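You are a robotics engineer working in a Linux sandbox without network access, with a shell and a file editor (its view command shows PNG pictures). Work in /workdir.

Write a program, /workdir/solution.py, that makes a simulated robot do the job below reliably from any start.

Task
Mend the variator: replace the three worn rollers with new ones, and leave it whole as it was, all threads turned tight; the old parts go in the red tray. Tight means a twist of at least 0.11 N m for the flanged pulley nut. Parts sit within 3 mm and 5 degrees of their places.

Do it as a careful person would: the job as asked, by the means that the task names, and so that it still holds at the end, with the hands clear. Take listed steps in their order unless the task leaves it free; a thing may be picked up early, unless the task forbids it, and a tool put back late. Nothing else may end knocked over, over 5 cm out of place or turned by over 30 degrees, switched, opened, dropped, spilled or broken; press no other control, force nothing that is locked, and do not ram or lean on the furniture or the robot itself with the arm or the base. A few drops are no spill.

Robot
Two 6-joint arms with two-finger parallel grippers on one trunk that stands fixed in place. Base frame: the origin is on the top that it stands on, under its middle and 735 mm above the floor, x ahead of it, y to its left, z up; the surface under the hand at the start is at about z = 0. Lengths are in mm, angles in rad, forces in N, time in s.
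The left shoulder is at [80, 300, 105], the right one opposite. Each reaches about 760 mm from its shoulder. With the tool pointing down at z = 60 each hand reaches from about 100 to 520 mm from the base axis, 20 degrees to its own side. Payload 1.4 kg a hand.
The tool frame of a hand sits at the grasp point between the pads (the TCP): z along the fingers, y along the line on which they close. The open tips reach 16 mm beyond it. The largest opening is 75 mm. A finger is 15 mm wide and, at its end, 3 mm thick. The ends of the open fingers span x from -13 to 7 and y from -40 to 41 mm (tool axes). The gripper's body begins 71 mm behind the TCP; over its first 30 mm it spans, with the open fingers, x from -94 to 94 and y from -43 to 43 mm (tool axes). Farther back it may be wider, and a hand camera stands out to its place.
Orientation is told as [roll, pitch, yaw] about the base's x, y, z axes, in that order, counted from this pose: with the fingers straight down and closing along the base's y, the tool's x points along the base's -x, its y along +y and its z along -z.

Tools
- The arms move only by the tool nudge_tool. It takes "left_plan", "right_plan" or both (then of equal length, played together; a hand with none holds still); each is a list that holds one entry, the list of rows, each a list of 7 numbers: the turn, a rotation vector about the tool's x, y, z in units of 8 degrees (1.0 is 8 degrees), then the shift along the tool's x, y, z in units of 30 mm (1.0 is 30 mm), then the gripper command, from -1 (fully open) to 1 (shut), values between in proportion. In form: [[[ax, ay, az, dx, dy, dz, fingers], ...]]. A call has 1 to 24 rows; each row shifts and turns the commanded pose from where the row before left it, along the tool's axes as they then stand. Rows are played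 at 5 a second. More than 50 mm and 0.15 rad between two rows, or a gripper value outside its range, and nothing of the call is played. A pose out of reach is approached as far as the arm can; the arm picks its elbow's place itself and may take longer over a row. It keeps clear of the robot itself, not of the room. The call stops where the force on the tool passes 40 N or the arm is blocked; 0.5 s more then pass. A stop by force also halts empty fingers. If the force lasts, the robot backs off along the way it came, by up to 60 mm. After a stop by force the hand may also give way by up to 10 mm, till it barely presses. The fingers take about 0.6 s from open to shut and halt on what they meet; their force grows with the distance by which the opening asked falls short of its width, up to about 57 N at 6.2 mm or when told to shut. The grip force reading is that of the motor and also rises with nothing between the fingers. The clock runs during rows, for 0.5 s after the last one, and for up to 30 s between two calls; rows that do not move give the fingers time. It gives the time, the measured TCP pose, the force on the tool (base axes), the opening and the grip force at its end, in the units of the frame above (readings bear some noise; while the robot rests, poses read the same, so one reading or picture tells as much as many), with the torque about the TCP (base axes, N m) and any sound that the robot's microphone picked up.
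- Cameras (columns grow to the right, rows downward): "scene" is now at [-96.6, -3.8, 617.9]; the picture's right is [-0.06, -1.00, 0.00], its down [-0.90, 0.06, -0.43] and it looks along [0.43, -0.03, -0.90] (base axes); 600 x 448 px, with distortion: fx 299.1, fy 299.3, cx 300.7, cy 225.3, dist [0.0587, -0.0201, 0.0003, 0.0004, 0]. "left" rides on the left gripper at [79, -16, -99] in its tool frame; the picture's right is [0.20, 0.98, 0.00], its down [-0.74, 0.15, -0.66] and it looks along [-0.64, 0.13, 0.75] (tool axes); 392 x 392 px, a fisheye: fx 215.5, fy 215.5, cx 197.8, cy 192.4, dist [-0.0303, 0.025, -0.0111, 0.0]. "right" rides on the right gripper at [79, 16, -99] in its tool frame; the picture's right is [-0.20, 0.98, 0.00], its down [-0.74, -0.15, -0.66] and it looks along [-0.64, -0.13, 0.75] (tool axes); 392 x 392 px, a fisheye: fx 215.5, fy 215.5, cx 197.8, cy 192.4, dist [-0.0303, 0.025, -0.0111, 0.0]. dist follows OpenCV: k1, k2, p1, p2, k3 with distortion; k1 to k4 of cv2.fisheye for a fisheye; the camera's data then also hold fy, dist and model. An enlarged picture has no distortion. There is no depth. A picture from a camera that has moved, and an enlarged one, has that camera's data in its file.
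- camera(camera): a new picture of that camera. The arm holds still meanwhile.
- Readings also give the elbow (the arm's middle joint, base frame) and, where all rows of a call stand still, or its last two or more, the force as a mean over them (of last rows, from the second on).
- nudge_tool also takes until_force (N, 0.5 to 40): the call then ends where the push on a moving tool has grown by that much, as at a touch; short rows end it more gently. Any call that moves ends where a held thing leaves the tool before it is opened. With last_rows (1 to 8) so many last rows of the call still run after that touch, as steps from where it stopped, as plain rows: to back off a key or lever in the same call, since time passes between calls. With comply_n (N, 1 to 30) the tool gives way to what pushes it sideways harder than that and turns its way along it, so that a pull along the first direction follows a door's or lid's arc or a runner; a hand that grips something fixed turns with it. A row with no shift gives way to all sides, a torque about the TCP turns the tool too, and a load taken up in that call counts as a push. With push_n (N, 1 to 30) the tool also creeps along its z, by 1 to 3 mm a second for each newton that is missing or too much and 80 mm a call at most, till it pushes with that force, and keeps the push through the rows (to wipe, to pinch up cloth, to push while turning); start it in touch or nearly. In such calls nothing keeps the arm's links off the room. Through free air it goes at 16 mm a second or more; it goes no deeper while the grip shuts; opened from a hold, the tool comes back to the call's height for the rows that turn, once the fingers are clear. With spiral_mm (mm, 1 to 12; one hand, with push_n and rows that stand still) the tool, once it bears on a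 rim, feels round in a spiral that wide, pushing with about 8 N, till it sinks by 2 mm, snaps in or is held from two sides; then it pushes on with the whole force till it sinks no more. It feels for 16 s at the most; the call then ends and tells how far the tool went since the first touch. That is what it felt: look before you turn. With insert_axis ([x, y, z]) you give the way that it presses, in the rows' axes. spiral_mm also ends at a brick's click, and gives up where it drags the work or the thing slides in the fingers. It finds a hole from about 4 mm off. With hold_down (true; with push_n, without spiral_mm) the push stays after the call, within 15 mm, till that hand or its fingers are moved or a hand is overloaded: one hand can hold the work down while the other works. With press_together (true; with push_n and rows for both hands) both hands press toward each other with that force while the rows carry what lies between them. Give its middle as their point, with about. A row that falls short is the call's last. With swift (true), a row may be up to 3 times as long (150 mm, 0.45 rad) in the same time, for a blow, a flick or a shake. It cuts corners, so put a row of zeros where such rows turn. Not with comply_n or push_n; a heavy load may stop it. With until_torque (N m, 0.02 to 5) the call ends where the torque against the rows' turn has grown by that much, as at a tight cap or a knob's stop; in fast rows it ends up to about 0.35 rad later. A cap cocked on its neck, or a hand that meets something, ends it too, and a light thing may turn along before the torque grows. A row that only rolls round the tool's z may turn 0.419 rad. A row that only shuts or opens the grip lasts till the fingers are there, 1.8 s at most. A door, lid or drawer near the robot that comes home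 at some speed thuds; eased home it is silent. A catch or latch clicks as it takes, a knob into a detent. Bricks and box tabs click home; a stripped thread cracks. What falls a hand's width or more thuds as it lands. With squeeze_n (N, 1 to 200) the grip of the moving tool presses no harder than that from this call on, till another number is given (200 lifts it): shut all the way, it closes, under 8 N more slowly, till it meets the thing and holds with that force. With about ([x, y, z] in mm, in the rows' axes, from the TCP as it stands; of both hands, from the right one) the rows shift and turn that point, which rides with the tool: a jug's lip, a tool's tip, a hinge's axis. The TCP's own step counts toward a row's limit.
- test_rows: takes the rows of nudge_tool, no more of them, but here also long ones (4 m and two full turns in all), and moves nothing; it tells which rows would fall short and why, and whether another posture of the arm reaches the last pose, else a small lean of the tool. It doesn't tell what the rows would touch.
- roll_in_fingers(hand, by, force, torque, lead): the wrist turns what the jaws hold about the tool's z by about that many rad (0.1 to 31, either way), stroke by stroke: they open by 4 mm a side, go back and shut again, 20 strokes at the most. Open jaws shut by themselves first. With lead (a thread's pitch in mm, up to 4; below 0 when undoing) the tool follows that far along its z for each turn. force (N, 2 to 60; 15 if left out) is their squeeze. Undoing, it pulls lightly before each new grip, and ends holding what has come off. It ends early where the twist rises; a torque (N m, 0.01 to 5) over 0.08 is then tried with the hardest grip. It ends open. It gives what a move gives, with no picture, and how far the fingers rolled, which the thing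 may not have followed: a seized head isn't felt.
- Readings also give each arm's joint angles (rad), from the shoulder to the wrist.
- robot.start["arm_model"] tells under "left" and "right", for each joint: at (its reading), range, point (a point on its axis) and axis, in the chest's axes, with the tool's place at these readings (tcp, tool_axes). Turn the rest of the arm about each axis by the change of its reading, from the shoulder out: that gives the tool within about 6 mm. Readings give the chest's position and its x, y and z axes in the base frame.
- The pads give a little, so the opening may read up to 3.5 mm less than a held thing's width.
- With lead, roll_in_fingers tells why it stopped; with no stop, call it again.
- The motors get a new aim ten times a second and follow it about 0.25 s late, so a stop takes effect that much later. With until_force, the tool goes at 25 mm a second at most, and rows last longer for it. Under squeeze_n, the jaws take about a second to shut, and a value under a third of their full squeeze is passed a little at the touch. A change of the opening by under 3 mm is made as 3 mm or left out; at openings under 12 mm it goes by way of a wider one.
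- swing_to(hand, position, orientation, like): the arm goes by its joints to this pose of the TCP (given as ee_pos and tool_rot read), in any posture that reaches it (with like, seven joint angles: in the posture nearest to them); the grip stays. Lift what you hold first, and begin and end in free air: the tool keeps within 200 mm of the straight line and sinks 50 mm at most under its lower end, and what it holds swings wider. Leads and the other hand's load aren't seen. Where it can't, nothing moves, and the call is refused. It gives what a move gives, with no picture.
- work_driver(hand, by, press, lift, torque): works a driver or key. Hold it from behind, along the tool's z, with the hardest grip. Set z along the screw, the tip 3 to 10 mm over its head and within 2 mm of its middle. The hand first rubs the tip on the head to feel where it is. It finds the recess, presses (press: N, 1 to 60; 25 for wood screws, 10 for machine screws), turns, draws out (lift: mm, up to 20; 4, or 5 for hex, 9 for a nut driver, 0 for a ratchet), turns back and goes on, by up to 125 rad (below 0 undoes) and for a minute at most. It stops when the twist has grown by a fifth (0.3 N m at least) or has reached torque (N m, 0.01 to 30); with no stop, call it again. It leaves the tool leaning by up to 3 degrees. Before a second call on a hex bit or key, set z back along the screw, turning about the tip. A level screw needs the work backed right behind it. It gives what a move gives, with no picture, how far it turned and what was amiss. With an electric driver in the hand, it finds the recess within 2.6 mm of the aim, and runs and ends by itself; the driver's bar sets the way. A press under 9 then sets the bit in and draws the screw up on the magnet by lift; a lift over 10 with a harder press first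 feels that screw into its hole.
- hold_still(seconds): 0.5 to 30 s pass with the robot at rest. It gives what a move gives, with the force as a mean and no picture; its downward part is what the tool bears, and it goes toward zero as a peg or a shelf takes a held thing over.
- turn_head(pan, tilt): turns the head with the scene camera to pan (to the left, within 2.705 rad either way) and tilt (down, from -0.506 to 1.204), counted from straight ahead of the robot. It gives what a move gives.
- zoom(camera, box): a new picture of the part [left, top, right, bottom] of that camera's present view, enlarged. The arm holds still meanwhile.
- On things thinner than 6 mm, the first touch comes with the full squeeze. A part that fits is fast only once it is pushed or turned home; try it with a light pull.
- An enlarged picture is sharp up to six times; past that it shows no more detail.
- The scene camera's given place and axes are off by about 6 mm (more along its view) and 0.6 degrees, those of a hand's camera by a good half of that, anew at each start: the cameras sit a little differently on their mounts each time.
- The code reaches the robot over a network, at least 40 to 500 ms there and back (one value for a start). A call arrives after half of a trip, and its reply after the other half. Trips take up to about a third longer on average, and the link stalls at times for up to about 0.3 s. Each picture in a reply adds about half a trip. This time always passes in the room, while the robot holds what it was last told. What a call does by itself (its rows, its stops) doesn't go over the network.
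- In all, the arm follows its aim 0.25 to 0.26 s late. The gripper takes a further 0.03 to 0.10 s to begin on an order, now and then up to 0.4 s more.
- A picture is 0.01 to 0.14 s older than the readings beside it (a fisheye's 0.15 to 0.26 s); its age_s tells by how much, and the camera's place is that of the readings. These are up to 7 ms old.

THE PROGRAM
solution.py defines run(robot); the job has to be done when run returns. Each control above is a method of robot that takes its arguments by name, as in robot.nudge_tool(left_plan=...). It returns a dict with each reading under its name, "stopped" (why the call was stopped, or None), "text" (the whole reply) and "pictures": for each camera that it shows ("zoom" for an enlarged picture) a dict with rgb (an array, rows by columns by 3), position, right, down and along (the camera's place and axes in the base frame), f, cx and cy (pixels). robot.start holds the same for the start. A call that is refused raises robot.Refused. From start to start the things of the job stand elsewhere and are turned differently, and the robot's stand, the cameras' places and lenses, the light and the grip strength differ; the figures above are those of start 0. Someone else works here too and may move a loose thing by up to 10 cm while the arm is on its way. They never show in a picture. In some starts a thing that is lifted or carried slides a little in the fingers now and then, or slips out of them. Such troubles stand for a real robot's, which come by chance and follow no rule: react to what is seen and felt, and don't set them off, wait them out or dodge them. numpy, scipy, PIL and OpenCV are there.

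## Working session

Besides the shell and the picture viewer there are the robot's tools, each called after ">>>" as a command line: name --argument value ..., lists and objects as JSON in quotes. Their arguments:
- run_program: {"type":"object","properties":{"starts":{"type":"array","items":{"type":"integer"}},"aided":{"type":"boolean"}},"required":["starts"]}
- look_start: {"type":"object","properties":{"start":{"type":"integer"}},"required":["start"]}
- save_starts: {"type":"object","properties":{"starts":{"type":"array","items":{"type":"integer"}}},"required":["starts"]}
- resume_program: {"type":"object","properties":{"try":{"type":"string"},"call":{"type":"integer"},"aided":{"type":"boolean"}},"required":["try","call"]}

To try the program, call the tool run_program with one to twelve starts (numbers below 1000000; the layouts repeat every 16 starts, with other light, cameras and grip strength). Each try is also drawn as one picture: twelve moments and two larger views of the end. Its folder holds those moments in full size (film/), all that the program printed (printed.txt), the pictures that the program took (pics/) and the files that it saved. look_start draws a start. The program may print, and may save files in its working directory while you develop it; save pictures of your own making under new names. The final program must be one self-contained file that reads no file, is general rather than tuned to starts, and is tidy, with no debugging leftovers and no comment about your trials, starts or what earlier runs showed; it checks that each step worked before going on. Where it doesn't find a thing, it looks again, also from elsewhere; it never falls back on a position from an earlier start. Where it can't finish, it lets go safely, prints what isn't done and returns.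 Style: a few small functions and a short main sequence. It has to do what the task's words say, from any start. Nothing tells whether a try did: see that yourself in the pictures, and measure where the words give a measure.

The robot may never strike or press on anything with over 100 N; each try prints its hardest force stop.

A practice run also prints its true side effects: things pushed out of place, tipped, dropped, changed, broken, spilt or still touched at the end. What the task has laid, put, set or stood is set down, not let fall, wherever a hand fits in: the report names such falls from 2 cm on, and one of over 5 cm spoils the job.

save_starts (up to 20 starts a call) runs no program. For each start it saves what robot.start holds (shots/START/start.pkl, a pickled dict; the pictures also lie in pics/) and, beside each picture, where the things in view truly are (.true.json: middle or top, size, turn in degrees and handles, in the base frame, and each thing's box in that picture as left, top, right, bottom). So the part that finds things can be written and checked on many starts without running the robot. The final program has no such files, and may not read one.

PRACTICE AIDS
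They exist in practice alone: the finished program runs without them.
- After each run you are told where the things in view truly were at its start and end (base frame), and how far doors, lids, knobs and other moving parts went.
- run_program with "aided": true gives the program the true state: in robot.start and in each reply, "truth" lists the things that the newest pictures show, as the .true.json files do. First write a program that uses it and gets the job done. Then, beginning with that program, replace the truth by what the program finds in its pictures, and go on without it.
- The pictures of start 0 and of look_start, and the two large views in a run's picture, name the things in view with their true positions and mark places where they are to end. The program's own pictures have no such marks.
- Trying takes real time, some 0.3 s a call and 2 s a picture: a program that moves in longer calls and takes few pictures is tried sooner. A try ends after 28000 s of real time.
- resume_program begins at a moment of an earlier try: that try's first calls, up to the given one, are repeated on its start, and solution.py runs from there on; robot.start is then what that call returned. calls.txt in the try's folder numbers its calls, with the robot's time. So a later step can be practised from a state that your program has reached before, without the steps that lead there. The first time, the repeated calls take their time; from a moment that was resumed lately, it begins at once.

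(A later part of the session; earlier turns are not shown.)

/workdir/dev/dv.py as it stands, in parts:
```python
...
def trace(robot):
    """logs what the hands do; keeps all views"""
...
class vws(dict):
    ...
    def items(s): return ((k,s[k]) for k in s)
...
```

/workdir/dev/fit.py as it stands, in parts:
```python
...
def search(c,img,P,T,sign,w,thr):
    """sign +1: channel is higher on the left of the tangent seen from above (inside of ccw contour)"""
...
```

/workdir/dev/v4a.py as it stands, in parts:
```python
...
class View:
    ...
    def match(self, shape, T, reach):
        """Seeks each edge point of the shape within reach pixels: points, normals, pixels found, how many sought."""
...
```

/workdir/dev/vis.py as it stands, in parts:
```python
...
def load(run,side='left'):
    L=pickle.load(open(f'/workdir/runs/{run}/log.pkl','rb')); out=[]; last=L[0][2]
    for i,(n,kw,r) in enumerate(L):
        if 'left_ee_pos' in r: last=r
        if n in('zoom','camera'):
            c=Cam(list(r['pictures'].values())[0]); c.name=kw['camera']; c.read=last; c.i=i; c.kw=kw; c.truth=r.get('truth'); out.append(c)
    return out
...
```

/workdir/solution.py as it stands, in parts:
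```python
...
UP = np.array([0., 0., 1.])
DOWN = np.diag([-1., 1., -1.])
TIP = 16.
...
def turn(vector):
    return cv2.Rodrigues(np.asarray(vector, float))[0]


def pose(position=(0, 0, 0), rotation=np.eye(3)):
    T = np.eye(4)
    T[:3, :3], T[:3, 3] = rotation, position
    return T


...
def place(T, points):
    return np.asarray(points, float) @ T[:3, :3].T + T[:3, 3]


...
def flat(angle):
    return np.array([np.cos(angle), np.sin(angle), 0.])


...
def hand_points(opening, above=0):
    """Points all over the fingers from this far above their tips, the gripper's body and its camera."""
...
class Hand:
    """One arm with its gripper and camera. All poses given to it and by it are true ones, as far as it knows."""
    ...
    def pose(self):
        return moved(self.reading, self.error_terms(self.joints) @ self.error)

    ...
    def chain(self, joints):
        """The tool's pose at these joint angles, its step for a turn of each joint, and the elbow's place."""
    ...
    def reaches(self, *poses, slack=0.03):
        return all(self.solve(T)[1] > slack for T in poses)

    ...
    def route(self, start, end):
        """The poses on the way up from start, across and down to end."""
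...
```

```bash
cd /workdir && cat dev/dv.py | head -120; cat dev/devsol.py
```

```text
"""dev helpers on top of core"""
from core import *
import pickle
np.set_printoptions(precision=2,suppress=True,linewidth=200)
def logs(run): return pickle.load(open(f'/workdir/runs/{run}/log.pkl','rb'))
def readpose(r,side): return pose(r[side+'_ee_pos'],Rotation.from_euler('xyz',r[side+'_tool_rot']).as_matrix()@DOWN)
def zooms(run):
    last=None
    for i,(n,kw,r) in enumerate(logs(run)):
        if 'left_ee_pos' in r: last=r
        if n=='zoom': yield i,kw,r['pictures']['zoom'],last
def overlay(rgb,v,items,sc=2,gain=1.):
    im=cv2.resize(np.clip(rgb*float(gain),0,255).astype(np.uint8),None,fx=sc,fy=sc,interpolation=cv2.INTER_CUBIC)
    k=0
    for shape,T in items:
        for P,n,c,s in v.outline(shape,T):
            col=[(255,0,0),(0,255,255),(255,255,0),(255,0,255)][k%4]; k+=1
            for u in (v.project(P)+.5)*sc-.5: cv2.circle(im,(int(round(u[0]*4)),int(round(u[1]*4))),4,col,-1,cv2.LINE_AA,2)
    return im
def tile(ims,cols,out='/workdir/pics/a.png'):
    h=max(i.shape[0] for i in ims);w=max(i.shape[1] for i in ims)
    W=np.zeros((h*((len(ims)+cols-1)//cols),w*min(cols,len(ims)),3),np.uint8)
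    for k,i in enumerate(ims):
        if i.ndim==2: i=np.dstack([i]*3)
        W[k//cols*h:k//cols*h+i.shape[0],k%cols*w:k%cols*w+i.shape[1]]=i
    cv2.imwrite(out,W[...,::-1])
def six(s): return np.r_[s[:3],np.degrees(s[3:])]
class Rec:
    def __init__(s,robot): s._r=robot; s.start=robot.start; s.Refused=robot.Refused; s.log=[('start',{},robot.start)]
    def __getattr__(s,n):
        f=getattr(s._r,n)
        def g(**kw):
            r=f(**kw); s.log.append((n,kw,r)); return r
        return g
    def save(s): pickle.dump(s.log,open('log.pkl','wb'))
LOG=[]
def say(*a):
    if not LOG: LOG.append(open('dbg.txt','w'))
    print(*a,file=LOG[0],flush=True)
def show(h,tag='',ref=None):
    r=h.reply; T=h.pose; tip=place(T,[0,0,TIP])-(0 if ref is None else ref[:3,3])
    say(tag,'t',r['time'],'tip',tip,'rpy',np.degrees(Rotation.from_matrix(T[:3,:3]@DOWN).as_euler('xyz')),'F',h.tell('ft_force'),'T',h.tell('ft_torque'),'w',h.opening,h.tell('grip_force'),'q4,6',h.joints[[3,5]],r['stopped'] or '')
def truth(r,name): return [t for t in r['truth'] if name in t['name']]
def extra(r):
    return [l for l in r['text'].split('\n') if not l.startswith(('left_','right_','chest','head pan','time','left joints','right joints','truth'))]
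class Resume(Rec):
    """answers the first n calls from an earlier log, then goes live"""
    def __init__(s,robot,run,n):
        s._r=robot; s.Refused=getattr(robot,'Refused',ValueError); s.old=logs(run); s.start=s.old[0][2]; s.log=[s.old[0]]; s.n=n
    def __getattr__(s,n):
        def g(**kw):
            i=len(s.log)
            if i<=s.n:
                m,k,r=s.old[i]; assert m==n,(i,m,n); kw=k
            else: r=getattr(s._r,n)(**kw)
            s.log.append((n,kw,r)); return r
        return g
def views(run):
    out={}
    for v in pickle.load(open(f'/workdir/runs/{run}/views.pkl','rb')):
        w=View(dict(rgb=v.rgb,f=v.f,cx=v.middle[0],cy=v.middle[1]),v.camera,v.covers); w.rgb=v.rgb; out[v.call]=w
    return out
def rect(v,T,half,z=0,res=0.15,gain=1.,ticks=10):
    """picture laid on the plane z of frame T; x up, y left"""
    n=int(2*half/res); a=half-np.arange(n)*res
    X,Y=np.meshgrid(a,a,indexing='ij'); u=v.project(place(T,np.dstack([X,Y,X*0+z]))).astype(np.float32)
    im=np.clip(cv2.remap(v.rgb,u[...,0],u[...,1],cv2.INTER_CUBIC)*float(gain),0,255).astype(np.uint8)
    if ticks:
        for x in np.arange(-(half//ticks)*ticks,half,ticks):
            for y in np.arange(-(half//ticks)*ticks,half,ticks): cv2.circle(im,(int(round((half-y)/res)),int(round((half-x)/res))),1,(255,0,0) if x and y else (0,255,255),-1)
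    return im
class Shot:
    """a saved start as a robot whose zooms are cut from the one scene picture"""
    def __init__(s,k):
        import json,glob
        s.start=pickle.load(open(f'/workdir/shots/{k}/start.pkl','rb')); s.Refused=ValueError
        tr=json.load(open(glob.glob(f'/workdir/shots/{k}/pics/*scene.true.json')[0])); s.truth=tr if isinstance(tr,list) else tr['things']
    def camera(s,camera): return s.start
    def zoom(s,camera,box):
        p=s.start['pictures'][camera]; K=np.array([[p['f'],0,p['cx']],[0,p['fy'],p['cy']],[0,0,1]]); z=600/(box[2]-box[0])
        N=np.array([[p['f']*z,0,(p['cx']-box[0]+.5)*z-.5],[0,p['f']*z,(p['cy']-box[1]+.5)*z-.5],[0,0,1]])
        m=cv2.initUndistortRectifyMap(K,np.array(p['dist'],float),None,N,(600,448),cv2.CV_32FC1)
        return dict(pictures=dict(zoom=dict(p,rgb=cv2.remap(p['rgb'],*m,cv2.INTER_CUBIC),f=N[0,0],cx=N[0,2],cy=N[1,2])))
import core,traceback,time as _time
VIEWS=[]
def trace(robot):
    """logs what the hands do; keeps all views"""
    H=core.Hand
    def wrapm(cls,name,after):
        old=getattr(cls,name)
        def f(s,*a,**k):
            try: r=old(s,*a,**k)
            except core.Mishap as e: say('   !!',name,e); raise
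            after(s,r,a,k); return r
        setattr(cls,name,f)
    n=lambda: len(robot.log)-1
    def state(h):
        T=h.pose; return f"#{n()} t{h.reply['time']:.0f} {h.side[0]} tip{place(T,[0,0,TIP]).round(1)} rpy{np.degrees(Rotation.from_matrix(T[:3,:3]@DOWN).as_euler('xyz')).round(1)} F{h.tell('ft_force').round(0)} Tz{h.tell('ft_torque')[2]} w{h.opening} {h.reply['stopped'] or ''}"
    c0=H.call
    def call(s,name,**k):
        try: return c0(s,name,**k)
        finally:
            snd=[l for l in s.reply['text'].split('\n') if 'sound' in l.lower() or 'heard' in l.lower()]
            say('     ',state(s),len(list(k.values())[0][0]) if name=='nudge_tool' else name,{a:b for a,b in k.items() if 'plan' not in a} or '',snd or '')
    H.call=call
    wrapm(H,'go',lambda s,r,a,k: say('    go',k or '',a[1:] or '','miss',six(s.miss)))
    f0=core.View.find; MET=[0]
    def find(s,*a,**k):
        r=f0(s,*a,**k); MET[0]=r[2]; return r
    core.View.find=find
    wrapm(H,'spot',lambda s,r,a,k: say(f'    spot {a[0].name} #{n()} met {MET[0]:.2f}',*(['None'] if r is None else ['at',r[:3,3].round(1),'z',r[:3,2],'yaw %.1f'%np.degrees(heading(r[:3,0])),'shift',six(step_to(a[1][0],r)).round(1)])))
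    wrapm(H,'measure_held',lambda s,r,a,k: say('    held',s.held[:3,3],'z',s.held[:3,2]))
    wrapm(core.Bench,'spots',lambda s,r,a,k: say(f'    spots {a[0].name} #{n()}',[p.round().astype(int).tolist() for p in r]))
    i1=core.identify
    def identify(b,view,part,at):
        r=i1(b,view,part,at); say(f'    identify {part.name} #{view.call} at',at.round(),*(['None'] if r is None else ['->',r[:3,3].round(1),'z',r[:3,2]])); return r
    core.identify=identify
    s0=H.sight
    def sight(s,*a,**k):
        b=s.pose; r=s0(s,*a,**k); say(f'    sight #{n()} met {MET[0]:.2f} jump',six(step_to(b@pose([0,0,TIP]),s.pose@pose([0,0,TIP])))); return r
import sys; sys.path.insert(0,'/workdir/dev')
import dv
def run(robot):
    dv.dev_run(robot)
```

```bash
cd /workdir && python3 - <<'E' 2>&1 | cut -c1-600 | head -40
import pickle,glob,collections,re
seen=collections.Counter(); ex={}
for f in sorted(glob.glob('runs/03[34]*/log.pkl'))+sorted(glob.glob('runs/023*/log.pkl'))[:3]:
    L=pickle.load(open(f,'rb'))
    for e in L:
        if e[0]=='test_rows':
            r=e[-1] if isinstance(e[-1],dict) else e[2]
            t=str({k:v for k,v in r.items() if k not in('truth','pictures','text')})
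            k=re.sub(r'[-\d.]+','#',t)[:260]
            seen[k]+=1; ex.setdefault(k,t)
for k,n in seen.most_common(12): print(n,ex[k])
E
```

```text
173 {'stopped': None, 'every row is in reach': ''}
38 {'stopped': None, 'left hand would fall short': "row 7, 8, 9, 10, 11, 12, 13, 14, 15, 16 (row 7: the arm would meet the robot's body; short by 8.0 mm and 0.017 rad; no clear posture reaches the last pose from here; it does with the tool turned by [-0.157, 0.209, 0.052] rad about the base axes)"}
11 {'stopped': None, 'left hand would fall short': "row 6 (row 6: the arm would meet the robot's body; short by 4.0 mm and 0.017 rad; another posture of the arm reaches the last pose)"}
7 {'stopped': None, 'left hand would fall short': 'row 11, 12, 13, 14, 15, 16, 17, 18, 19, 20, 21, 22 (row 11: the arm would meet the other arm; short by 8.0 mm and 0.052 rad; another posture of the arm reaches the last pose)'}
7 {'stopped': None, 'left hand would fall short': 'row 11, 12, 13, 14, 15, 16, 17, 18, 19, 20, 21, 22 (row 11: the arm would meet the other arm; short by 18.0 mm and 0.122 rad; no clear posture reaches the last pose from here; it does with the tool turned by [-0.14, -0.175, 0.14] rad about the base axes)'}
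7 {'stopped': None, 'left hand would fall short': "row 6, 7, 10, 15 (row 6: the arm would meet the robot's body; short by 8.0 mm and 0.017 rad; no clear posture reaches the last pose from here; it does with the tool turned by [-0.209, 0.157, 0.052] rad about the base axes)"}
5 {'stopped': None, 'left hand would fall short': "row 6, 7, 10, 11, 14 (row 6: the arm would meet the robot's body; short by 9.0 mm and 0.017 rad; another posture of the arm reaches the last pose)"}
5 {'stopped': None, 'left hand would fall short': 'row 3 (row 3: joint 4 at its end (1 is at the shoulder); short by 8.0 mm and 0.035 rad; another posture of the arm reaches the last pose)'}
4 {'stopped': None, 'left hand would fall short': "row 7, 8, 10, 11, 12, 15 (row 7: the arm would meet the robot's body; short by 11.0 mm and 0.035 rad; another posture of the arm reaches the last pose)"}
4 {'stopped': None, 'left hand would fall short': "row 6, 7, 10, 11, 14 (row 6: the arm would meet the robot's body; short by 9.0 mm and 0.017 rad; no clear posture reaches the last pose from here; it does with the tool turned by [-0.209, 0.14, 0.035] rad about the base axes)"}
3 {'stopped': None, 'left hand would fall short': "row 6, 11, 15 (row 6: the arm would meet the robot's body; short by 9.0 mm and 0.017 rad; no clear posture reaches the last pose from here; it does with the tool turned by [-0.209, 0.14, 0.052] rad about the base axes)"}
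3 {'stopped': None, 'left hand would fall short': 'row 3, 4, 5, 6, 7, 8, 9, 10, 12, 13, 14, 15, 16, 17, 18, 19, 20 (row 3: joint 4 at its end (1 is at the shoulder); short by 24.0 mm and 0.349 rad; no clear posture reaches the last pose from here; it does with the tool turned by [-0.209, -0.122, -0.087] rad about the base axes)'}
```

```bash
cd /workdir && sed -n 120,200p dev/dv.py | cut -c1-220; cat > dev/reachsol.py <<'E'
import sys; sys.path.insert(0,'/workdir/dev')
from dv import *
import re, time
def run(robot):
    hands={s:Hand(robot,s) for s in ('left','right')}
    # get the idle hand's pose out of the way: both at home
    jobs=[]
    for name,side,centre,angles in (('mast','left',(0,0,0),(90,45,0,-45)),('own','left',(60,300,0),(-90,-45,0)),('other','right',(60,300,0),(-90,-45,0))):
        for a in angles:
            for tilt,az in [(0,0)]+[(t,z) for t in (20,38,55,70) for z in (-70,-35,0,35,70)]:
                for roll in range(0,360,45):
                    jobs.append((name,side,centre,a,tilt,az,roll))
    part=int(robot.start['left_joint angles'][0]*0+PART(robot))
    out=[]; t0=time.time()
    for name,side,centre,a,tilt,az,roll in jobs[part::2]:
        h=hands[side]; u=flat(np.radians(a)); d=flat(np.radians(a+180+az))
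        R=turn(np.radians(tilt)*np.cross(d,UP))@turn(np.radians(roll)*UP)@DOWN
        def at(r): return pose(np.array(centre)+r*u+8*UP,R)@pose([0,0,-TIP])
        pts=place(at(100),hand_points(24))
        if pts[:,2].min()<0: continue
        rs=[r for r in np.arange(150,29,-8.) if h.reaches(at(r),slack=0.02)]
        if len(rs)<3: continue
        rs=rs[-14:]
        try:
            way,slack=h.trace(h.route(h.pose,at(rs[0]))+[at(r) for r in rs[1:]])
        except Exception as e: continue
        if slack<-0.03: continue
        poses=[h.chain(j)[0] for j in (way[0],*way[1:][-24:])]
        rows=h.rows(poses,1-2*24/75)
        try: r=robot.test_rows(**{f'{side}_plan':[rows]})
        except robot.Refused as e: continue
        txt=r.get(f'{side} hand would fall short','')
        out.append(dict(name=name,side=side,a=a,tilt=tilt,az=az,roll=roll,rs=rs,n=len(rows),txt=txt,poses=np.array(poses),joints=np.array([way[0],*way[1:][-24:]])))
    pickle.dump(out,open('reach.pkl','wb')); print(len(out),time.time()-t0)
def PART(robot):
    return int(robot.start['pictures']['scene']['rgb'].sum())%2
E
sed -i 's/jobs\[part::2\]/jobs/' dev/reachsol.py; cp dev/reachsol.py solution.py
```

```text
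        b=s.pose; r=s0(s,*a,**k); say(f'    sight #{n()} met {MET[0]:.2f} jump',six(step_to(b@pose([0,0,TIP]),s.pose@pose([0,0,TIP])))); return r
    H.sight=sight
    wrapm(H,'lower',lambda s,r,a,k: say('    lower',r,'miss',six(s.miss)))
    wrapm(H,'take',lambda s,r,a,k:0)
    wrapm(H,'allows',lambda s,r,a,k: say('    allows',r,s.side[0],place(a[0],[0,0,TIP]).round(),np.degrees(Rotation.from_matrix(a[0][:3,:3]@DOWN).as_euler('xyz')).round(),'open',round(a[1],1)))
    i0=core.View.__init__
    def init(s,picture,camera,covers=()):
        i0(s,picture,camera,covers); s.rgb=picture['rgb']; s.call=n(); VIEWS.append(s); [v.__dict__.pop('colours',0) for v in VIEWS[:-5]]
    core.View.__init__=init
    import types; S0=list(core.STEPS)
    for name,f in list(vars(core).items()):
        if isinstance(f,types.FunctionType) and (f.__code__.co_varnames[:1]==('bench',) or name in('comes_off','resists')) and name not in('nut_grip','channel_grip','persist','holds','fit_for_work','open_channels','found
            def g(*a,_f=f,_n=name,**k):
                say(f'> {_n}',*[x.name for x in a if isinstance(x,core.Part)],f'#{n()}')
                try: r=_f(*a,**k)
                except Exception as e:
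                    if _n in [f.__name__ for f,_ in S0]+['free_hands']: say('!!!',_n,repr(e),'' if isinstance(e,core.Mishap) else traceback.format_exc())
                    raise
                if _n=='read_channels': say('  =',r,'posts',np.degrees(a[0].posts).round(1),'wood',a[0].wood)
                elif isinstance(r,np.ndarray) and r.shape==(4,4): say(f'  {_n} =',r[:3,3],'z',r[:3,2],'yaw %.1f'%np.degrees(heading(r[:3,0])))
                elif isinstance(r,(bool,np.bool_)): say(f'  {_n} = {r}')
                return r
            setattr(core,name,g)
    core.STEPS[:]=[(getattr(core,f.__name__),w) for f,w in core.STEPS]
def slim(r):
    r=dict(r); r.pop('text',0) if 0 else 0; return r
def finish(robot):
    robot.save(); say('cpu',_time.process_time())
    import shutil; shutil.copy(core.__file__,'core.py')
    for v in VIEWS: v.__dict__.pop('colours',0)
    pickle.dump(VIEWS,open('views.pkl','wb'))
def dev_run(robot,go=None,resume=None):
    robot=Resume(robot,*resume) if resume else Rec(robot); trace(robot)
    try: (go or core.run)(robot)
    except Exception: say(traceback.format_exc()); print(traceback.format_exc()[-600:])
    finally: finish(robot)
def vws(run):
    out={}
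    for v in pickle.load(open(f'/workdir/runs/{run}/views.pkl','rb')):
        w=View(dict(rgb=v.rgb,f=v.f,cx=v.middle[0],cy=v.middle[1]),v.camera,v.covers); w.rgb=v.rgb; out[v.call]=w
    return out
def label(im,t):
    im=np.ascontiguousarray(im); cv2.putText(im,str(t),(4,16),cv2.FONT_HERSHEY_SIMPLEX,.55,(255,255,0),1,cv2.LINE_AA); return im
class vws(dict):
    "views of a run by call number, built when asked for"
    def __init__(s,run): super().__init__((v.call,v) for v in pickle.load(open(f'/workdir/runs/{run}/views.pkl','rb')))
    def __getitem__(s,k):
        v=dict.__getitem__(s,k); w=View(dict(rgb=v.rgb,f=v.f,cx=v.middle[0],cy=v.middle[1]),v.camera,v.covers); w.rgb=v.rgb; w.call=k; return w
    def raw(s,k): return dict.__getitem__(s,k)
    def items(s): return ((k,s[k]) for k in s)
    def next(s,k): return s[min(j for j in s if j>=k)]
```

>>> run_program --starts '[0]' --aided true

```text
start 0: the program ran to its end; ended at 150 s after 326 calls; force stops 0; side effects: none; picture: runs/037_start0/film.png
truly, at the start (base frame, mm): finned sheave middle [225.0, 30.0, 33.0], turned -90.0 degrees; sliding sheave middle [225.0, 30.0, 67.0], turned -90.0 degrees; green roller middle [348.0, 93.0, 10.0], turned -156.0 degrees; green roller middle [339.0, 137.0, 8.0], turned 68.0 degrees; green roller middle [65.0, 63.0, 10.0], turned 146.0 degrees; dark ramp plate middle [224.0, 30.0, 89.0], turned -90.0 degrees; flanged pulley nut middle [225.0, 30.0, 108.0], turned -90.0 degrees; red tray top [290.0, -164.0, 4.0], turned -83.0 degrees; new spark plug middle [310.0, 310.0, 39.0], turned -90.0 degrees; red plug boot middle [312.0, 360.0, 40.0], turned 0.0 degrees; tall head nut middle [320.0, 410.0, 32.0], turned -90.0 degrees; thick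 head washer middle [235.0, 310.0, 27.0], turned -90.0 degrees; tall head nut middle [275.0, 410.0, 32.0], turned -90.0 degrees; thick head washer middle [235.0, 360.0, 27.0], turned -90.0 degrees; tall head nut middle [320.0, 460.0, 32.0], turned -90.0 degrees; wooden peg board middle [250.0, 385.0, 15.0], turned -90.0 degrees
truly, at the end (base frame, mm): finned sheave middle [225.0, 30.0, 33.0], turned -90.0 degrees; sliding sheave middle [225.0, 30.0, 67.0], turned -90.0 degrees; green roller middle [348.0, 93.0, 10.0], turned -156.0 degrees; green roller middle [339.0, 137.0, 8.0], turned 68.0 degrees; green roller middle [65.0, 63.0, 10.0], turned 146.0 degrees; dark ramp plate middle [224.0, 30.0, 89.0], turned -90.0 degrees; flanged pulley nut middle [225.0, 30.0, 108.0], turned -90.0 degrees; red tray top [290.0, -164.0, 4.0], turned -83.0 degrees; new spark plug middle [310.0, 310.0, 39.0], turned -90.0 degrees; red plug boot middle [312.0, 360.0, 40.0], turned 0.0 degrees; tall head nut middle [320.0, 410.0, 32.0], turned -90.0 degrees; thick head washer middle [235.0, 310.0, 27.0], turned -90.0 degrees; tall head nut middle [275.0, 410.0, 32.0], turned -90.0 degrees; thick head washer middle [235.0, 360.0, 27.0], turned -90.0 degrees; tall head nut middle [320.0, 460.0, 32.0], turned -90.0 degrees; wooden peg board middle [250.0, 385.0, 15.0], turned -90.0 degrees
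326 220.46913146972656
```

```bash
cd /workdir && cp dev/v4a.py solution.py && cat > dev/t60.py <<'E'
import pickle,re,sys,collections,numpy as np
O=pickle.load(open('/workdir/runs/037_start0/reach.pkl','rb'))
G=collections.defaultdict(list)
for o in O:
    m=re.match(r'row ([\d, ]+) \(row (\d+): ([^;]*); short by ([\d.]+)',o['txt'])
    first=o['n']-len(o['rs'])
    if m:
        rows=[int(x) for x in m[1].split(',')]; k=rows[0]-1-first
        o['min']=o['rs'][k]+float(m[4]) if k>=0 else 999; o['why']=m[3][:40]
    else: o['min']=o['rs'][-1]; o['why']='ok/ik'
    G[o['name'],o['a']].append(o)
for k,v in G.items():
    v.sort(key=lambda o:o['min'])
    print(k,len(v),' | '.join(f"{o['min']:.0f} t{o['tilt']} az{o['az']} r{o['roll']} {o['why'][-10:]}" for o in v[:7]))
E
python3 dev/t60.py
```

```text
('mast', 90) 38 55 t38 az35 r270 bot's body | 75 t20 az70 r135 bot's body | 80 t38 az35 r315 bot's body | 89 t20 az0 r270 bot's body | 92 t20 az-35 r180 bot's body | 92 t20 az0 r180 bot's body | 93 t20 az35 r180 bot's body
('mast', 45) 43 45 t38 az0 r225 bot's body | 46 t38 az0 r45 ok/ik | 53 t38 az35 r225 bot's body | 55 t38 az-35 r225 bot's body | 62 t20 az-35 r45 ok/ik | 70 t20 az-70 r45 ok/ik | 75 t20 az-70 r0 bot's body
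('mast', 0) 42 30 t38 az0 r0 ok/ik | 45 t20 az-35 r0 bot's body | 48 t20 az0 r0 bot's body | 50 t20 az-70 r0 bot's body | 53 t38 az-35 r180 bot's body | 53 t38 az35 r180 bot's body | 57 t20 az35 r0 bot's body
('mast', -45) 35 55 t20 az35 r315 bot's body | 58 t20 az0 r315 bot's body | 66 t20 az70 r315 bot's body | 75 t20 az35 r0 bot's body | 75 t20 az70 r0 bot's body | 77 t20 az0 r0 bot's body | 77 t20 az0 r270 bot's body
('own', -90) 35 129 t20 az35 r270 bot's body | 139 t20 az0 r270 bot's body | 164 t20 az70 r270 bot's body | 171 t20 az35 r225 bot's body | 171 t38 az0 r270 bot's body | 172 t20 az-35 r315 bot's body | 172 t20 az0 r0 bot's body
('own', -45) 35 63 t20 az35 r0 bot's body | 71 t20 az0 r0 bot's body | 83 t38 az0 r315 bot's body | 84 t20 az70 r0 bot's body | 85 t20 az-35 r0 bot's body | 102 t0 az0 r0 bot's body | 102 t20 az-70 r0 bot's body
('own', 0) 35 65 t20 az35 r45 bot's body | 71 t20 az0 r45 bot's body | 79 t38 az0 r0 bot's body | 81 t20 az0 r315 bot's body | 84 t20 az70 r45 bot's body | 85 t20 az-35 r45 bot's body | 88 t20 az35 r315 bot's body
('other', -90) 38 115 t38 az35 r90 bot's body | 117 t20 az0 r90 bot's body | 125 t20 az35 r90  other arm | 144 t20 az-70 r90 bot's body | 160 t20 az-35 r90 bot's body | 168 t20 az-35 r45 bot's body | 168 t20 az-35 r135 bot's body
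('other', -45) 23 74 t20 az0 r0  other arm | 110 t38 az0 r315 ok/ik | 116 t38 az-35 r135 bot's body | 122 t38 az-35 r90 bot's body | 126 t20 az0 r315 ok/ik | 133 t20 az35 r315  other arm | 134 t20 az-35 r180  other arm
('other', 0) 2 999 t38 az-70 r90  other arm | 999 t38 az-70 r135  other arm
```

```bash
cd /workdir && cat > dev/t61.py <<'E'
"moves of loose things in aided runs"
import pickle,glob,re,numpy as np,os
for d in sorted(glob.glob('/workdir/runs/0[12]*_start*'))+sorted(glob.glob('/workdir/runs/034_start*')):
    if not os.path.exists(d+'/dbg.txt'): continue
    txt=open(d+'/dbg.txt').read().split('\n')
    hits=[i for i,l in enumerate(txt) if l.startswith('!!!') and 'where it should be' in l]
    if not hits: continue
    L=pickle.load(open(d+'/log.pkl','rb'))
    for i in hits:
        n=int(re.findall(r'#(\d+)',' '.join(txt[max(0,i-6):i]))[-1]); what=re.search(r'show the (.*) where',txt[i])[1]
        name={'new roller':'green roller','nut':'pulley nut','ramp plate':'ramp plate','worn roller':'worn roller'}[what]
        def pos(rng):
            P=[]
            for k in rng:
                if 0<=k<len(L):
                    for t in L[k][2].get('truth',[]):
                        if name in t['name'] and t['centre'][2]<40:
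                            c=np.array(t['centre'])
                            if all(np.linalg.norm(c-p)>6 for p in P): P.append(c)
            return P
        a,b=pos(range(n-16,n-3)),pos(range(n,n+8))
        A=[p for p in a if all(np.linalg.norm(p-q)>6 for q in b)]; B=[p for p in b if all(np.linalg.norm(p-q)>6 for q in a)]
        print(os.path.basename(d),n,what,[p.round().astype(int).tolist() for p in A],[p.round().astype(int).tolist() for p in B],np.linalg.norm(A[0]-B[0]).round() if A and B else '')
    del L
E
python3 dev/t61.py 2>&1 | cut -c1-200 | head -40
```

```text
020_start9 319 new roller [] [] 
020_start9 332 new roller [] [] 
021_start11 218 worn roller [[159, 13, 22], [160, 14, 14]] [[79, 86, 10]] 109.0
022_start5 343 ramp plate [[127, -133, 12]] [[106, -79, 12]] 58.0
022_start7 382 nut [[351, 238, 7]] [[388, 198, 7]] 54.0
023_start24 184 worn roller [] [] 
025_start16 405 nut [[369, 247, 7]] [[349, 187, 7]] 63.0
025_start19 246 new roller [[387, 203, 10]] [[392, 137, 10]] 66.0
028_start42 349 ramp plate [] [] 
028_start43 151 ramp plate [] [] 
028_start43 162 ramp plate [] [] 
028_start43 248 ramp plate [] [] 
028_start44 166 ramp plate [] [] 
028_start44 220 ramp plate [] [] 
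028_start46 169 ramp plate [] [] 
028_start46 213 ramp plate [] [] 
028_start47 227 ramp plate [] [] 
034_start48 208 worn roller [] [] 
034_start48 243 worn roller [] [] 
034_start48 278 worn roller [] [] 
034_start48 465 new roller [[348, 93, 10]] [[358, 185, 10], [359, 195, 10]] 93.0
034_start48 736 new roller [] [] 
034_start49 380 worn roller [[136, -49, 10]] [] 
034_start49 392 worn roller [] [] 
034_start49 663 new roller [] [] 
034_start49 724 new roller [] [] 
```

```bash
cd /workdir && cat > dev/t62.py <<'E'
import json,glob,numpy as np
rng=np.random.default_rng(0)
allp=[]
for k in range(16):
    tr=json.load(open(glob.glob(f'/workdir/shots/{k}/pics/*scene.true.json')[0])); tr=tr if isinstance(tr,list) else tr['things']
    key='centre' if 'centre' in tr[0] else 'middle'
    var=[np.array(t[key]) for t in tr if 'sliding' in t['name']][0]
    for t in tr:
        if 'green' in t['name'] and t[key][2]<30:
            p=np.array(t[key][:2]); r=rng.uniform(50,100,4000); a=rng.uniform(0,2*np.pi,4000)
            q=p+r[:,None]*np.c_[np.cos(a),np.sin(a)]
            q=q[np.abs(q-var[:2]).max(1)>80]
            m=np.linalg.norm(q,axis=1); f=np.minimum(np.linalg.norm(q-[60,300],axis=1),np.linalg.norm(q-[60,-300],axis=1))
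            row=[(m<59).mean(),((m>=59)&(m<80)).mean(),(f<65).mean(),((f>=65)&(f<100)).mean(),((f>=100)&(f<130)).mean(),((q[:,0]<30)&(m>=80)&(f>=130)).mean(),(q[:,0]>440).mean(),(np.abs(q-var[:2]).max(1)<95).mean()]
            allp.append(row)
            if max(row[:7])>.05: print(k,p.round(),np.round(row,2))
print('mast<59, mast<80, foot<65, <100, <130, x<30, x>440, near var'); print(np.mean(allp,0).round(3),len(allp))
E
python3 dev/t62.py | cut -c1-150 | tail -42
```

```text
0 [65. 63.] [0.23 0.1  0.   0.   0.   0.15 0.   0.08]
1 [152. 169.] [0.   0.   0.   0.13 0.19 0.   0.   0.09]
1 [107.  93.] [0.03 0.1  0.   0.   0.04 0.06 0.   0.1 ]
2 [358. 122.] [0.   0.   0.   0.   0.   0.   0.05 0.09]
2 [121.  27.] [0.09 0.12 0.   0.   0.   0.   0.   0.1 ]
2 [422.  55.] [0.   0.   0.   0.   0.   0.   0.44 0.1 ]
3 [151.  35.] [0.   0.08 0.   0.   0.   0.   0.   0.12]
3 [123. 227.] [0.   0.   0.23 0.15 0.16 0.   0.   0.  ]
3 [387. 203.] [0.   0.   0.   0.   0.   0.   0.24 0.02]
4 [379. -39.] [0.   0.   0.   0.   0.   0.   0.24 0.14]
4 [167. 210.] [0.   0.   0.05 0.19 0.14 0.   0.   0.  ]
4 [130.  35.] [0.05 0.11 0.   0.   0.   0.   0.   0.12]
5 [149. 170.] [0.   0.   0.01 0.13 0.17 0.   0.   0.  ]
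6 [219. 204.] [0.   0.   0.   0.03 0.14 0.   0.   0.  ]
7 [ 79. 164.] [0.   0.   0.07 0.18 0.13 0.17 0.   0.04]
7 [103.  27.] [0.22 0.15 0.   0.   0.   0.01 0.   0.11]
7 [362. 171.] [0.   0.   0.   0.   0.   0.   0.06 0.04]
8 [141. -72.] [0.   0.05 0.   0.   0.   0.   0.   0.12]
8 [114. 107.] [0.   0.05 0.   0.   0.08 0.04 0.   0.  ]
8 [380.   7.] [0.   0.   0.   0.   0.   0.   0.19 0.08]
9 [253. 269.] [0.  0.  0.  0.  0.1 0.  0.  0. ]
9 [75. 16.] [0.28 0.12 0.   0.   0.   0.02 0.   0.11]
10 [145. -33.] [0.02 0.08 0.   0.   0.   0.   0.   0.11]
11 [146. -40.] [0.01 0.08 0.   0.   0.   0.   0.   0.12]
11 [368.  55.] [0.   0.   0.   0.   0.   0.   0.13 0.09]
11 [ 93. 138.] [0.   0.02 0.   0.1  0.18 0.12 0.   0.  ]
12 [160. 253.] [0.   0.   0.19 0.15 0.14 0.   0.   0.  ]
12 [ 72. 132.] [0.01 0.07 0.   0.09 0.16 0.23 0.   0.06]
13 [405. 227.] [0.   0.   0.   0.   0.   0.   0.34 0.  ]
13 [380. -47.] [0.   0.   0.   0.   0.   0.   0.21 0.08]
14 [84. 17.] [0.24 0.1  0.   0.   0.   0.01 0.   0.1 ]
14 [362. -60.] [0.   0.   0.   0.   0.   0.   0.08 0.13]
14 [112. 100.] [0.01 0.06 0.   0.   0.05 0.04 0.   0.02]
15 [414.  60.] [0.   0.   0.   0.   0.   0.   0.45 0.15]
15 [ 65. 124.] [0.03 0.09 0.   0.06 0.15 0.23 0.   0.  ]
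mast<59, mast<80, foot<65, <100, <130, x<30, x>440, near var
[0.025 0.031 0.011 0.025 0.039 0.023 0.051 0.071] 48
```

```bash
cd /workdir && cat > dev/t63.py <<'E'
import sys; sys.path.insert(0,'/workdir/dev')
from dv import *
import re
O=pickle.load(open('/workdir/runs/037_start0/reach.pkl','rb'))
for o in O:
    if o['name']==sys.argv[1] and o['a']==int(sys.argv[2]) and o['tilt']>0:
        m=re.match(r'row ([\d, ]+) \(row (\d+): ([^;]*); short by ([\d.]+)',o['txt']); first=o['n']-len(o['rs'])
        rows=[int(x) for x in m[1].split(',')] if m else []
        print(o['tilt'],o['az'],o['roll'],int(o['rs'][0]),int(o['rs'][-1]),''.join(('|' if k==first else '')+('x' if k+1 in rows else '.') for k in range(o['n'])),m[3][-12:] if m else '',m[4] if m else '',o['joints'][-1].round(2))
E
python3 dev/t63.py own -90 | head -34; python3 - <<'E'
import pickle,numpy as np
s=pickle.load(open('/workdir/shots/0/start.pkl','rb'))
for k,v in s['arm_model']['left'].items(): print(k,v)
E
```

```text
20 -70 0 134 30 .........|xxxxxxxxxxxxxx robot's body 48.0 [ 1.88 -0.87  2.72  1.51  1.84  1.91]
20 -70 135 134 30 ..........|xxxxxxxxxxxxxx robot's body 63.0 [ 2.92 -0.56  2.72  1.33  1.53 -1.01]
20 -70 180 134 30 ..........|xxxxxxxxxxxxxx robot's body 48.0 [ 2.67 -0.43  2.69  1.22  1.61 -0.46]
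20 -70 225 134 30 .........x|xxxxxxxxxxxxxx robot's body 67.0 [ 2.39 -0.4   2.67  1.19  1.71  0.05]
20 -70 270 134 30 .........x|xxxxxxxxxxxxxx robot's body 22.0 [ 2.11 -0.48  2.67  1.23  1.79  0.57]
20 -70 315 134 30 .........|xxxxxxxxxxxxxx robot's body 41.0 [ 1.9  -0.66  2.69  1.33  1.84  1.15]
20 -35 0 134 30 .........|xxxxxxxxxxxxxx robot's body 41.0 [ 1.48 -0.67  2.69  1.39  1.79  1.51]
20 -35 180 134 30 ..........|xxxxxxxxxxxxxx robot's body 55.0 [ 2.35 -0.44  2.68  1.25  1.51 -0.8 ]
20 -35 225 134 30 .........x|xxxxxxxxxxxxxx robot's body 41.0 [ 2.11 -0.34  2.65  1.18  1.6  -0.25]
20 -35 270 134 30 .........|xxxxxxxxxxxxxx robot's body 63.0 [ 1.84 -0.36  2.64  1.19  1.68  0.29]
20 -35 315 134 30 .........|xxxxxxxxxxxxxx robot's body 38.0 [ 1.61 -0.48  2.66  1.25  1.76  0.85]
20 0 0 134 30 .........|xxxxxxxxxxxxxx robot's body 38.0 [ 1.13 -0.53  2.68  1.31  1.72  1.15]
20 0 180 134 30 ..........|xxxxxxxxxxxxxx robot's body 38.0 [ 2.02 -0.52  2.68  1.31  1.42 -1.15]
20 0 225 134 30 .........|xxxxxxxxxxxxxx robot's body 49.0 [ 1.82 -0.37  2.64  1.21  1.49 -0.55]
20 0 270 134 30 .........|x..xxxxxxxxxxx robot's body 5.0 [ 1.57 -0.31  2.63  1.17  1.57 -0.  ]
20 0 315 134 30 .........|xxxxxxxxxxxxxx robot's body 41.0 [ 1.32 -0.37  2.64  1.21  1.66  0.55]
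20 35 0 134 30 .........|xxxxxxxxxxxxxx robot's body 42.0 [ 0.79 -0.44  2.68  1.25  1.63  0.8 ]
20 35 45 134 30 ..........|xxxxxxxxxxxxxx robot's body 39.0 [ 0.64 -0.63  2.71  1.4   1.68  1.45]
20 35 180 134 30 ..........|xxxxxxxxxxxxxx robot's body 42.0 [ 1.66 -0.67  2.69  1.39  1.35 -1.51]
20 35 225 134 30 .........|xxxxxxxxxxxxxx robot's body 37.0 [ 1.53 -0.48  2.66  1.25  1.39 -0.85]
20 35 270 134 30 .........|..xxxxxxxxxxxx robot's body 11.0 [ 1.3  -0.36  2.64  1.19  1.46 -0.29]
20 35 315 134 30 .........|xxxxxxxxxxxxxx robot's body 47.0 [ 1.03 -0.34  2.65  1.18  1.55  0.24]
20 70 0 134 30 .........|xxxxxxxxxxxxxx robot's body 48.0 [ 0.47 -0.43  2.69  1.22  1.53  0.46]
20 70 45 134 30 ..........|xxxxxxxxxxxxxx robot's body 66.0 [ 0.22 -0.57  2.72  1.33  1.61  1.01]
20 70 180 134 30 ..........|xxxxxxxxxxxxxx robot's body 50.0 [ 1.26 -0.86  2.72  1.51  1.3  -1.91]
20 70 225 134 30 .........|xxxxxxxxxxxxxx robot's body 40.0 [ 1.24 -0.66  2.69  1.33  1.3  -1.15]
20 70 270 134 30 .........|xxxxxxxxxxxxxx robot's body 30.0 [ 1.02 -0.48  2.67  1.23  1.36 -0.58]
20 70 315 134 30 .........|xxxxxxxxxxxxxx robot's body 56.0 [ 0.75 -0.4   2.67  1.19  1.44 -0.06]
38 0 270 134 30 .........|xxxxxxxxxxxxxx robot's body 37.0 [ 1.57  0.12  2.52  1.17  1.57 -0.  ]
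at [0.00681, 0.44227, 0.0, 1.29346, 1.41843, 1.56556, 0.0089]
range [[-2.58309, 3.01942], [-1.53589, 2.05949], [0.0, 0.0], [0.03491, 3.05433], [-1.53589, 1.53589], [0.03491, 3.10669], [-2.05949, 2.05949]]
point [[60.0, 300.0, -40.9], [80.0, 299.8, 0.0], [80.0, 299.8, 0.0], [193.0, 299.1, 238.6], [444.5, 297.3, 257.6], [483.1, 297.1, 183.1], [443.1, 297.2, 148.3]]
axis [[0.0, 0.0, -1.0], [0.0069, 1.0, 0.0], [0.0, 0.0, 0.0], [0.0069, 1.0, 0.0], [0.0069, 1.0, 0.0], [0.9999, -0.0069, -0.0125], [0.0126, 0.0051, 0.9999]]
slides [False, False, False, False, False, False, False]
tcp [397.5, 296.4, 17.9]
tool_axes [[-0.9999, -0.0021, 0.0126], [-0.0022, 1.0, -0.0051], [-0.0126, -0.0051, -0.9999]]
```

```bash
cd /workdir
cp dev/devsol.py solution.py
```

```text
(no output)
```

>>> run_program --starts '[126,127,117,121]' --aided true

```text
start 126: the program ran to its end; ended at 1020 s after 520 calls; force stops 0; side effects: none; picture: runs/038_start126/film.png
truly, at the start (base frame, mm): finned sheave middle [225.0, -70.0, 33.0], turned -90.0 degrees; sliding sheave middle [225.0, -70.0, 67.0], turned -90.0 degrees; green roller middle [84.0, 17.0, 10.0], turned 18.0 degrees; green roller middle [362.0, -60.0, 10.0], turned 73.0 degrees; green roller middle [112.0, 100.0, 10.0], turned -42.0 degrees; dark ramp plate middle [224.0, -70.0, 89.0], turned -90.0 degrees; flanged pulley nut middle [225.0, -70.0, 108.0], turned -90.0 degrees; red tray top [272.0, -224.0, 4.0], turned -88.0 degrees; tall head nut middle [320.0, 310.0, 32.0], turned -90.0 degrees; red plug boot middle [312.0, 260.0, 40.0], turned 0.0 degrees; tall head nut middle [320.0, 360.0, 32.0], turned -90.0 degrees; new spark plug middle [310.0, 210.0, 39.0], turned -90.0 degrees;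 tall head nut middle [275.0, 310.0, 32.0], turned -90.0 degrees; tall head nut middle [275.0, 360.0, 32.0], turned -90.0 degrees; wooden peg board middle [250.0, 285.0, 15.0], turned -90.0 degrees; red tray middle [272.0, -224.0, 14.0], turned -88.0 degrees
truly, at the end (base frame, mm): finned sheave middle [225.0, -70.0, 33.0], turned -90.0 degrees; sliding sheave middle [225.0, -70.0, 67.0], turned -92.0 degrees; dark ramp plate middle [224.0, -70.0, 89.0], turned -92.0 degrees; flanged pulley nut middle [225.0, -70.0, 108.0], turned 171.0 degrees; worn roller middle [295.0, -245.0, 14.0], turned -167.0 degrees; worn roller middle [264.0, -227.0, 14.0], turned 21.0 degrees; worn roller middle [297.0, -210.0, 14.0], turned 21.0 degrees; red tray top [272.0, -224.0, 4.0], turned -88.0 degrees; tall head nut middle [320.0, 310.0, 32.0], turned -90.0 degrees; red plug boot middle [312.0, 260.0, 40.0], turned 0.0 degrees; tall head nut middle [320.0, 360.0, 32.0], turned -90.0 degrees; new spark plug middle [310.0, 210.0, 39.0], turned -90.0 degrees; tall head nut middle [275.0, 310.0, 32.0], turned -90.0 degrees; tall head nut middle [275.0, 360.0, 32.0], turned -90.0 degrees; wooden peg board middle [250.0, 285.0, 15.0], turned -90.0 degrees; red tray middle [272.0, -224.0, 14.0], turned -88.0 degrees
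A try failed: the right camera does not show the nut where it should be.
The variator is mended.

start 127: the program ran to its end; ended at 1018 s after 518 calls; force stops 0; side effects: none; picture: runs/038_start127/film.png
truly, at the start (base frame, mm): finned sheave middle [275.0, 30.0, 33.0], turned -90.0 degrees; sliding sheave middle [275.0, 30.0, 67.0], turned -90.0 degrees; green roller middle [414.0, 60.0, 10.0], turned 117.0 degrees; green roller middle [156.0, 48.0, 10.0], turned 31.0 degrees; green roller middle [65.0, 124.0, 10.0], turned 110.0 degrees; dark ramp plate middle [274.0, 30.0, 89.0], turned -90.0 degrees; flanged pulley nut middle [275.0, 30.0, 108.0], turned -90.0 degrees; red tray top [266.0, -150.0, 4.0], turned -118.0 degrees; new spark plug middle [360.0, 310.0, 39.0], turned -90.0 degrees; red plug boot middle [362.0, 360.0, 40.0], turned 0.0 degrees; thick head washer middle [285.0, 310.0, 27.0], turned -90.0 degrees; tall head nut middle [370.0, 410.0, 32.0], turned -90.0 degrees; thick head washer middle [285.0, 360.0, 27.0], turned -90.0 degrees; tall head nut middle [325.0, 410.0, 32.0], turned -90.0 degrees; wooden peg board middle [300.0, 385.0, 15.0], turned -90.0 degrees; thick head washer middle [285.0, 410.0, 27.0], turned -90.0 degrees
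truly, at the end (base frame, mm): finned sheave middle [275.0, 30.0, 33.0], turned -90.0 degrees; sliding sheave middle [275.0, 30.0, 67.0], turned -91.0 degrees; green roller middle [301.0, 45.0, 70.0], turned -151.0 degrees; dark ramp plate middle [274.0, 30.0, 89.0], turned -91.0 degrees; flanged pulley nut middle [275.0, 30.0, 108.0], turned 66.0 degrees; worn roller middle [298.0, -150.0, 14.0], turned -149.0 degrees; worn roller middle [261.0, -148.0, 14.0], turned 35.0 degrees; worn roller middle [282.0, -176.0, 14.0], turned 28.0 degrees; red tray top [266.0, -150.0, 4.0], turned -118.0 degrees; new spark plug middle [360.0, 310.0, 39.0], turned -90.0 degrees; red plug boot middle [362.0, 360.0, 40.0], turned 0.0 degrees; tall head nut middle [370.0, 410.0, 32.0], turned -90.0 degrees; thick head washer middle [285.0, 310.0, 27.0], turned -90.0 degrees; thick head washer middle [285.0, 360.0, 27.0], turned -90.0 degrees; tall head nut middle [325.0, 410.0, 32.0], turned -90.0 degrees; wooden peg board middle [300.0, 385.0, 15.0], turned -90.0 degrees
The variator is mended.

start 117: the program ran to its end; ended at 941 s after 488 calls; force stops 1, the hardest at 40 N; side effects: none; picture: runs/038_start117/film.png
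truly, at the start (base frame, mm): finned sheave middle [275.0, -20.0, 33.0], turned -90.0 degrees; sliding sheave middle [275.0, -20.0, 67.0], turned -90.0 degrees; green roller middle [354.0, -117.0, 10.0], turned 31.0 degrees; green roller middle [149.0, 170.0, 20.0], turned -71.0 degrees; green roller middle [318.0, 163.0, 10.0], turned 162.0 degrees; dark ramp plate middle [274.0, -20.0, 89.0], turned -90.0 degrees; flanged pulley nut middle [275.0, -20.0, 108.0], turned -90.0 degrees; red tray top [294.0, -213.0, 4.0], turned -89.0 degrees; red plug boot middle [362.0, 310.0, 40.0], turned 0.0 degrees; new spark plug middle [360.0, 260.0, 39.0], turned -90.0 degrees; tall head nut middle [370.0, 360.0, 32.0], turned -90.0 degrees; tall head nut middle [325.0, 360.0, 32.0], turned -90.0 degrees; tall head nut middle [370.0, 410.0, 32.0], turned -90.0 degrees; thick head washer middle [285.0, 310.0, 27.0], turned -90.0 degrees; thick head washer middle [285.0, 260.0, 27.0], turned -90.0 degrees; wooden peg board middle [300.0, 335.0, 15.0], turned -90.0 degrees
truly, at the end (base frame, mm): finned sheave middle [275.0, -20.0, 33.0], turned -90.0 degrees; sliding sheave middle [275.0, -20.0, 67.0], turned -92.0 degrees; green roller middle [250.0, -4.0, 70.0], turned 146.0 degrees; dark ramp plate middle [274.0, -20.0, 89.0], turned -92.0 degrees; flanged pulley nut middle [275.0, -20.0, 108.0], turned 49.0 degrees; worn roller middle [321.0, -234.0, 14.0], turned -165.0 degrees; worn roller middle [286.0, -216.0, 14.0], turned 21.0 degrees; worn roller middle [316.0, -199.0, 14.0], turned 22.0 degrees; red tray top [294.0, -213.0, 4.0], turned -89.0 degrees; red plug boot middle [362.0, 310.0, 40.0], turned 0.0 degrees; new spark plug middle [360.0, 260.0, 39.0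], turned -90.0 degrees; tall head nut middle [370.0, 360.0, 32.0], turned -90.0 degrees; tall head nut middle [325.0, 360.0, 32.0], turned -90.0 degrees; thick head washer middle [285.0, 310.0, 27.0], turned -90.0 degrees; thick head washer middle [285.0, 260.0, 27.0], turned -90.0 degrees; tall head nut middle [370.0, 410.0, 32.0], turned -90.0 degrees
The variator is mended.

start 121: the program ran to its end; ended at 1394 s after 604 calls; force stops 0; side effects: none; picture: runs/038_start121/film.png
truly, at the start (base frame, mm): finned sheave middle [225.0, 30.0, 33.0], turned -90.0 degrees; sliding sheave middle [225.0, 30.0, 67.0], turned -90.0 degrees; green roller middle [320.0, 115.0, 10.0], turned 18.0 degrees; green roller middle [253.0, 269.0, 8.0], turned 23.0 degrees; green roller middle [75.0, 16.0, 10.0], turned -168.0 degrees; dark ramp plate middle [224.0, 30.0, 89.0], turned -90.0 degrees; flanged pulley nut middle [225.0, 30.0, 108.0], turned -90.0 degrees; red tray top [281.0, -165.0, 4.0], turned -117.0 degrees; new spark plug middle [310.0, 310.0, 39.0], turned -90.0 degrees; red plug boot middle [312.0, 360.0, 40.0], turned 0.0 degrees; tall head nut middle [320.0, 410.0, 32.0], turned -90.0 degrees; thick head washer middle [235.0, 310.0, 27.0], turned -90.0 degrees; tall head nut middle [275.0, 410.0, 32.0], turned -90.0 degrees; thick head washer middle [235.0, 360.0, 27.0], turned -90.0 degrees; tall head nut middle [320.0, 460.0, 32.0], turned -90.0 degrees; wooden peg board middle [250.0, 385.0, 15.0], turned -90.0 degrees
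truly, at the end (base frame, mm): finned sheave middle [225.0, 30.0, 33.0], turned -91.0 degrees; steel boss middle [225.0, 30.0, 65.0], turned -91.0 degrees; sliding sheave middle [225.0, 30.0, 67.0], turned -91.0 degrees; green roller middle [199.0, 46.0, 70.0], turned -30.0 degrees; green roller middle [250.0, 15.0, 70.0], turned -31.0 degrees; green roller middle [251.0, 45.0, 70.0], turned 30.0 degrees; green roller middle [225.0, 59.0, 70.0], turned 89.0 degrees; green roller middle [199.0, 16.0, 70.0], turned -151.0 degrees; dark ramp plate middle [82.0, 121.0, 12.0], turned 10.0 degrees; flanged pulley nut middle [330.0, 246.0, 7.0], turned 17.0 degrees; worn roller middle [265.0, -141.0, 14.0], turned -141.0 degrees; worn roller middle [277.0, -168.0, 14.0], turned 31.0 degrees; worn roller middle [308.0, -164.0, 14.0], turned 28.0 degrees; red tray top [281.0, -165.0, 4.0], turned -117.0 degrees; new spark plug middle [310.0, 310.0, 39.0], turned -90.0 degrees; red plug boot middle [312.0, 360.0, 40.0], turned 0.0 degrees
A try failed: the right fingers shut to 22.5 mm, not 19.0.
A try failed: the left fingers shut to 22.5 mm, not 19.0.
A try failed: the left fingers shut to 0.0 mm, not 19.0.
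A try failed: the left camera does not show the new roller where it should be.
A try failed: the new roller was not found.
A try failed: the new roller was not found.
A try failed: the new roller was not found.
Stopped: too many tries failed. Not done: put the new rollers in, put the ramp plate on, screw the nut tight.
```

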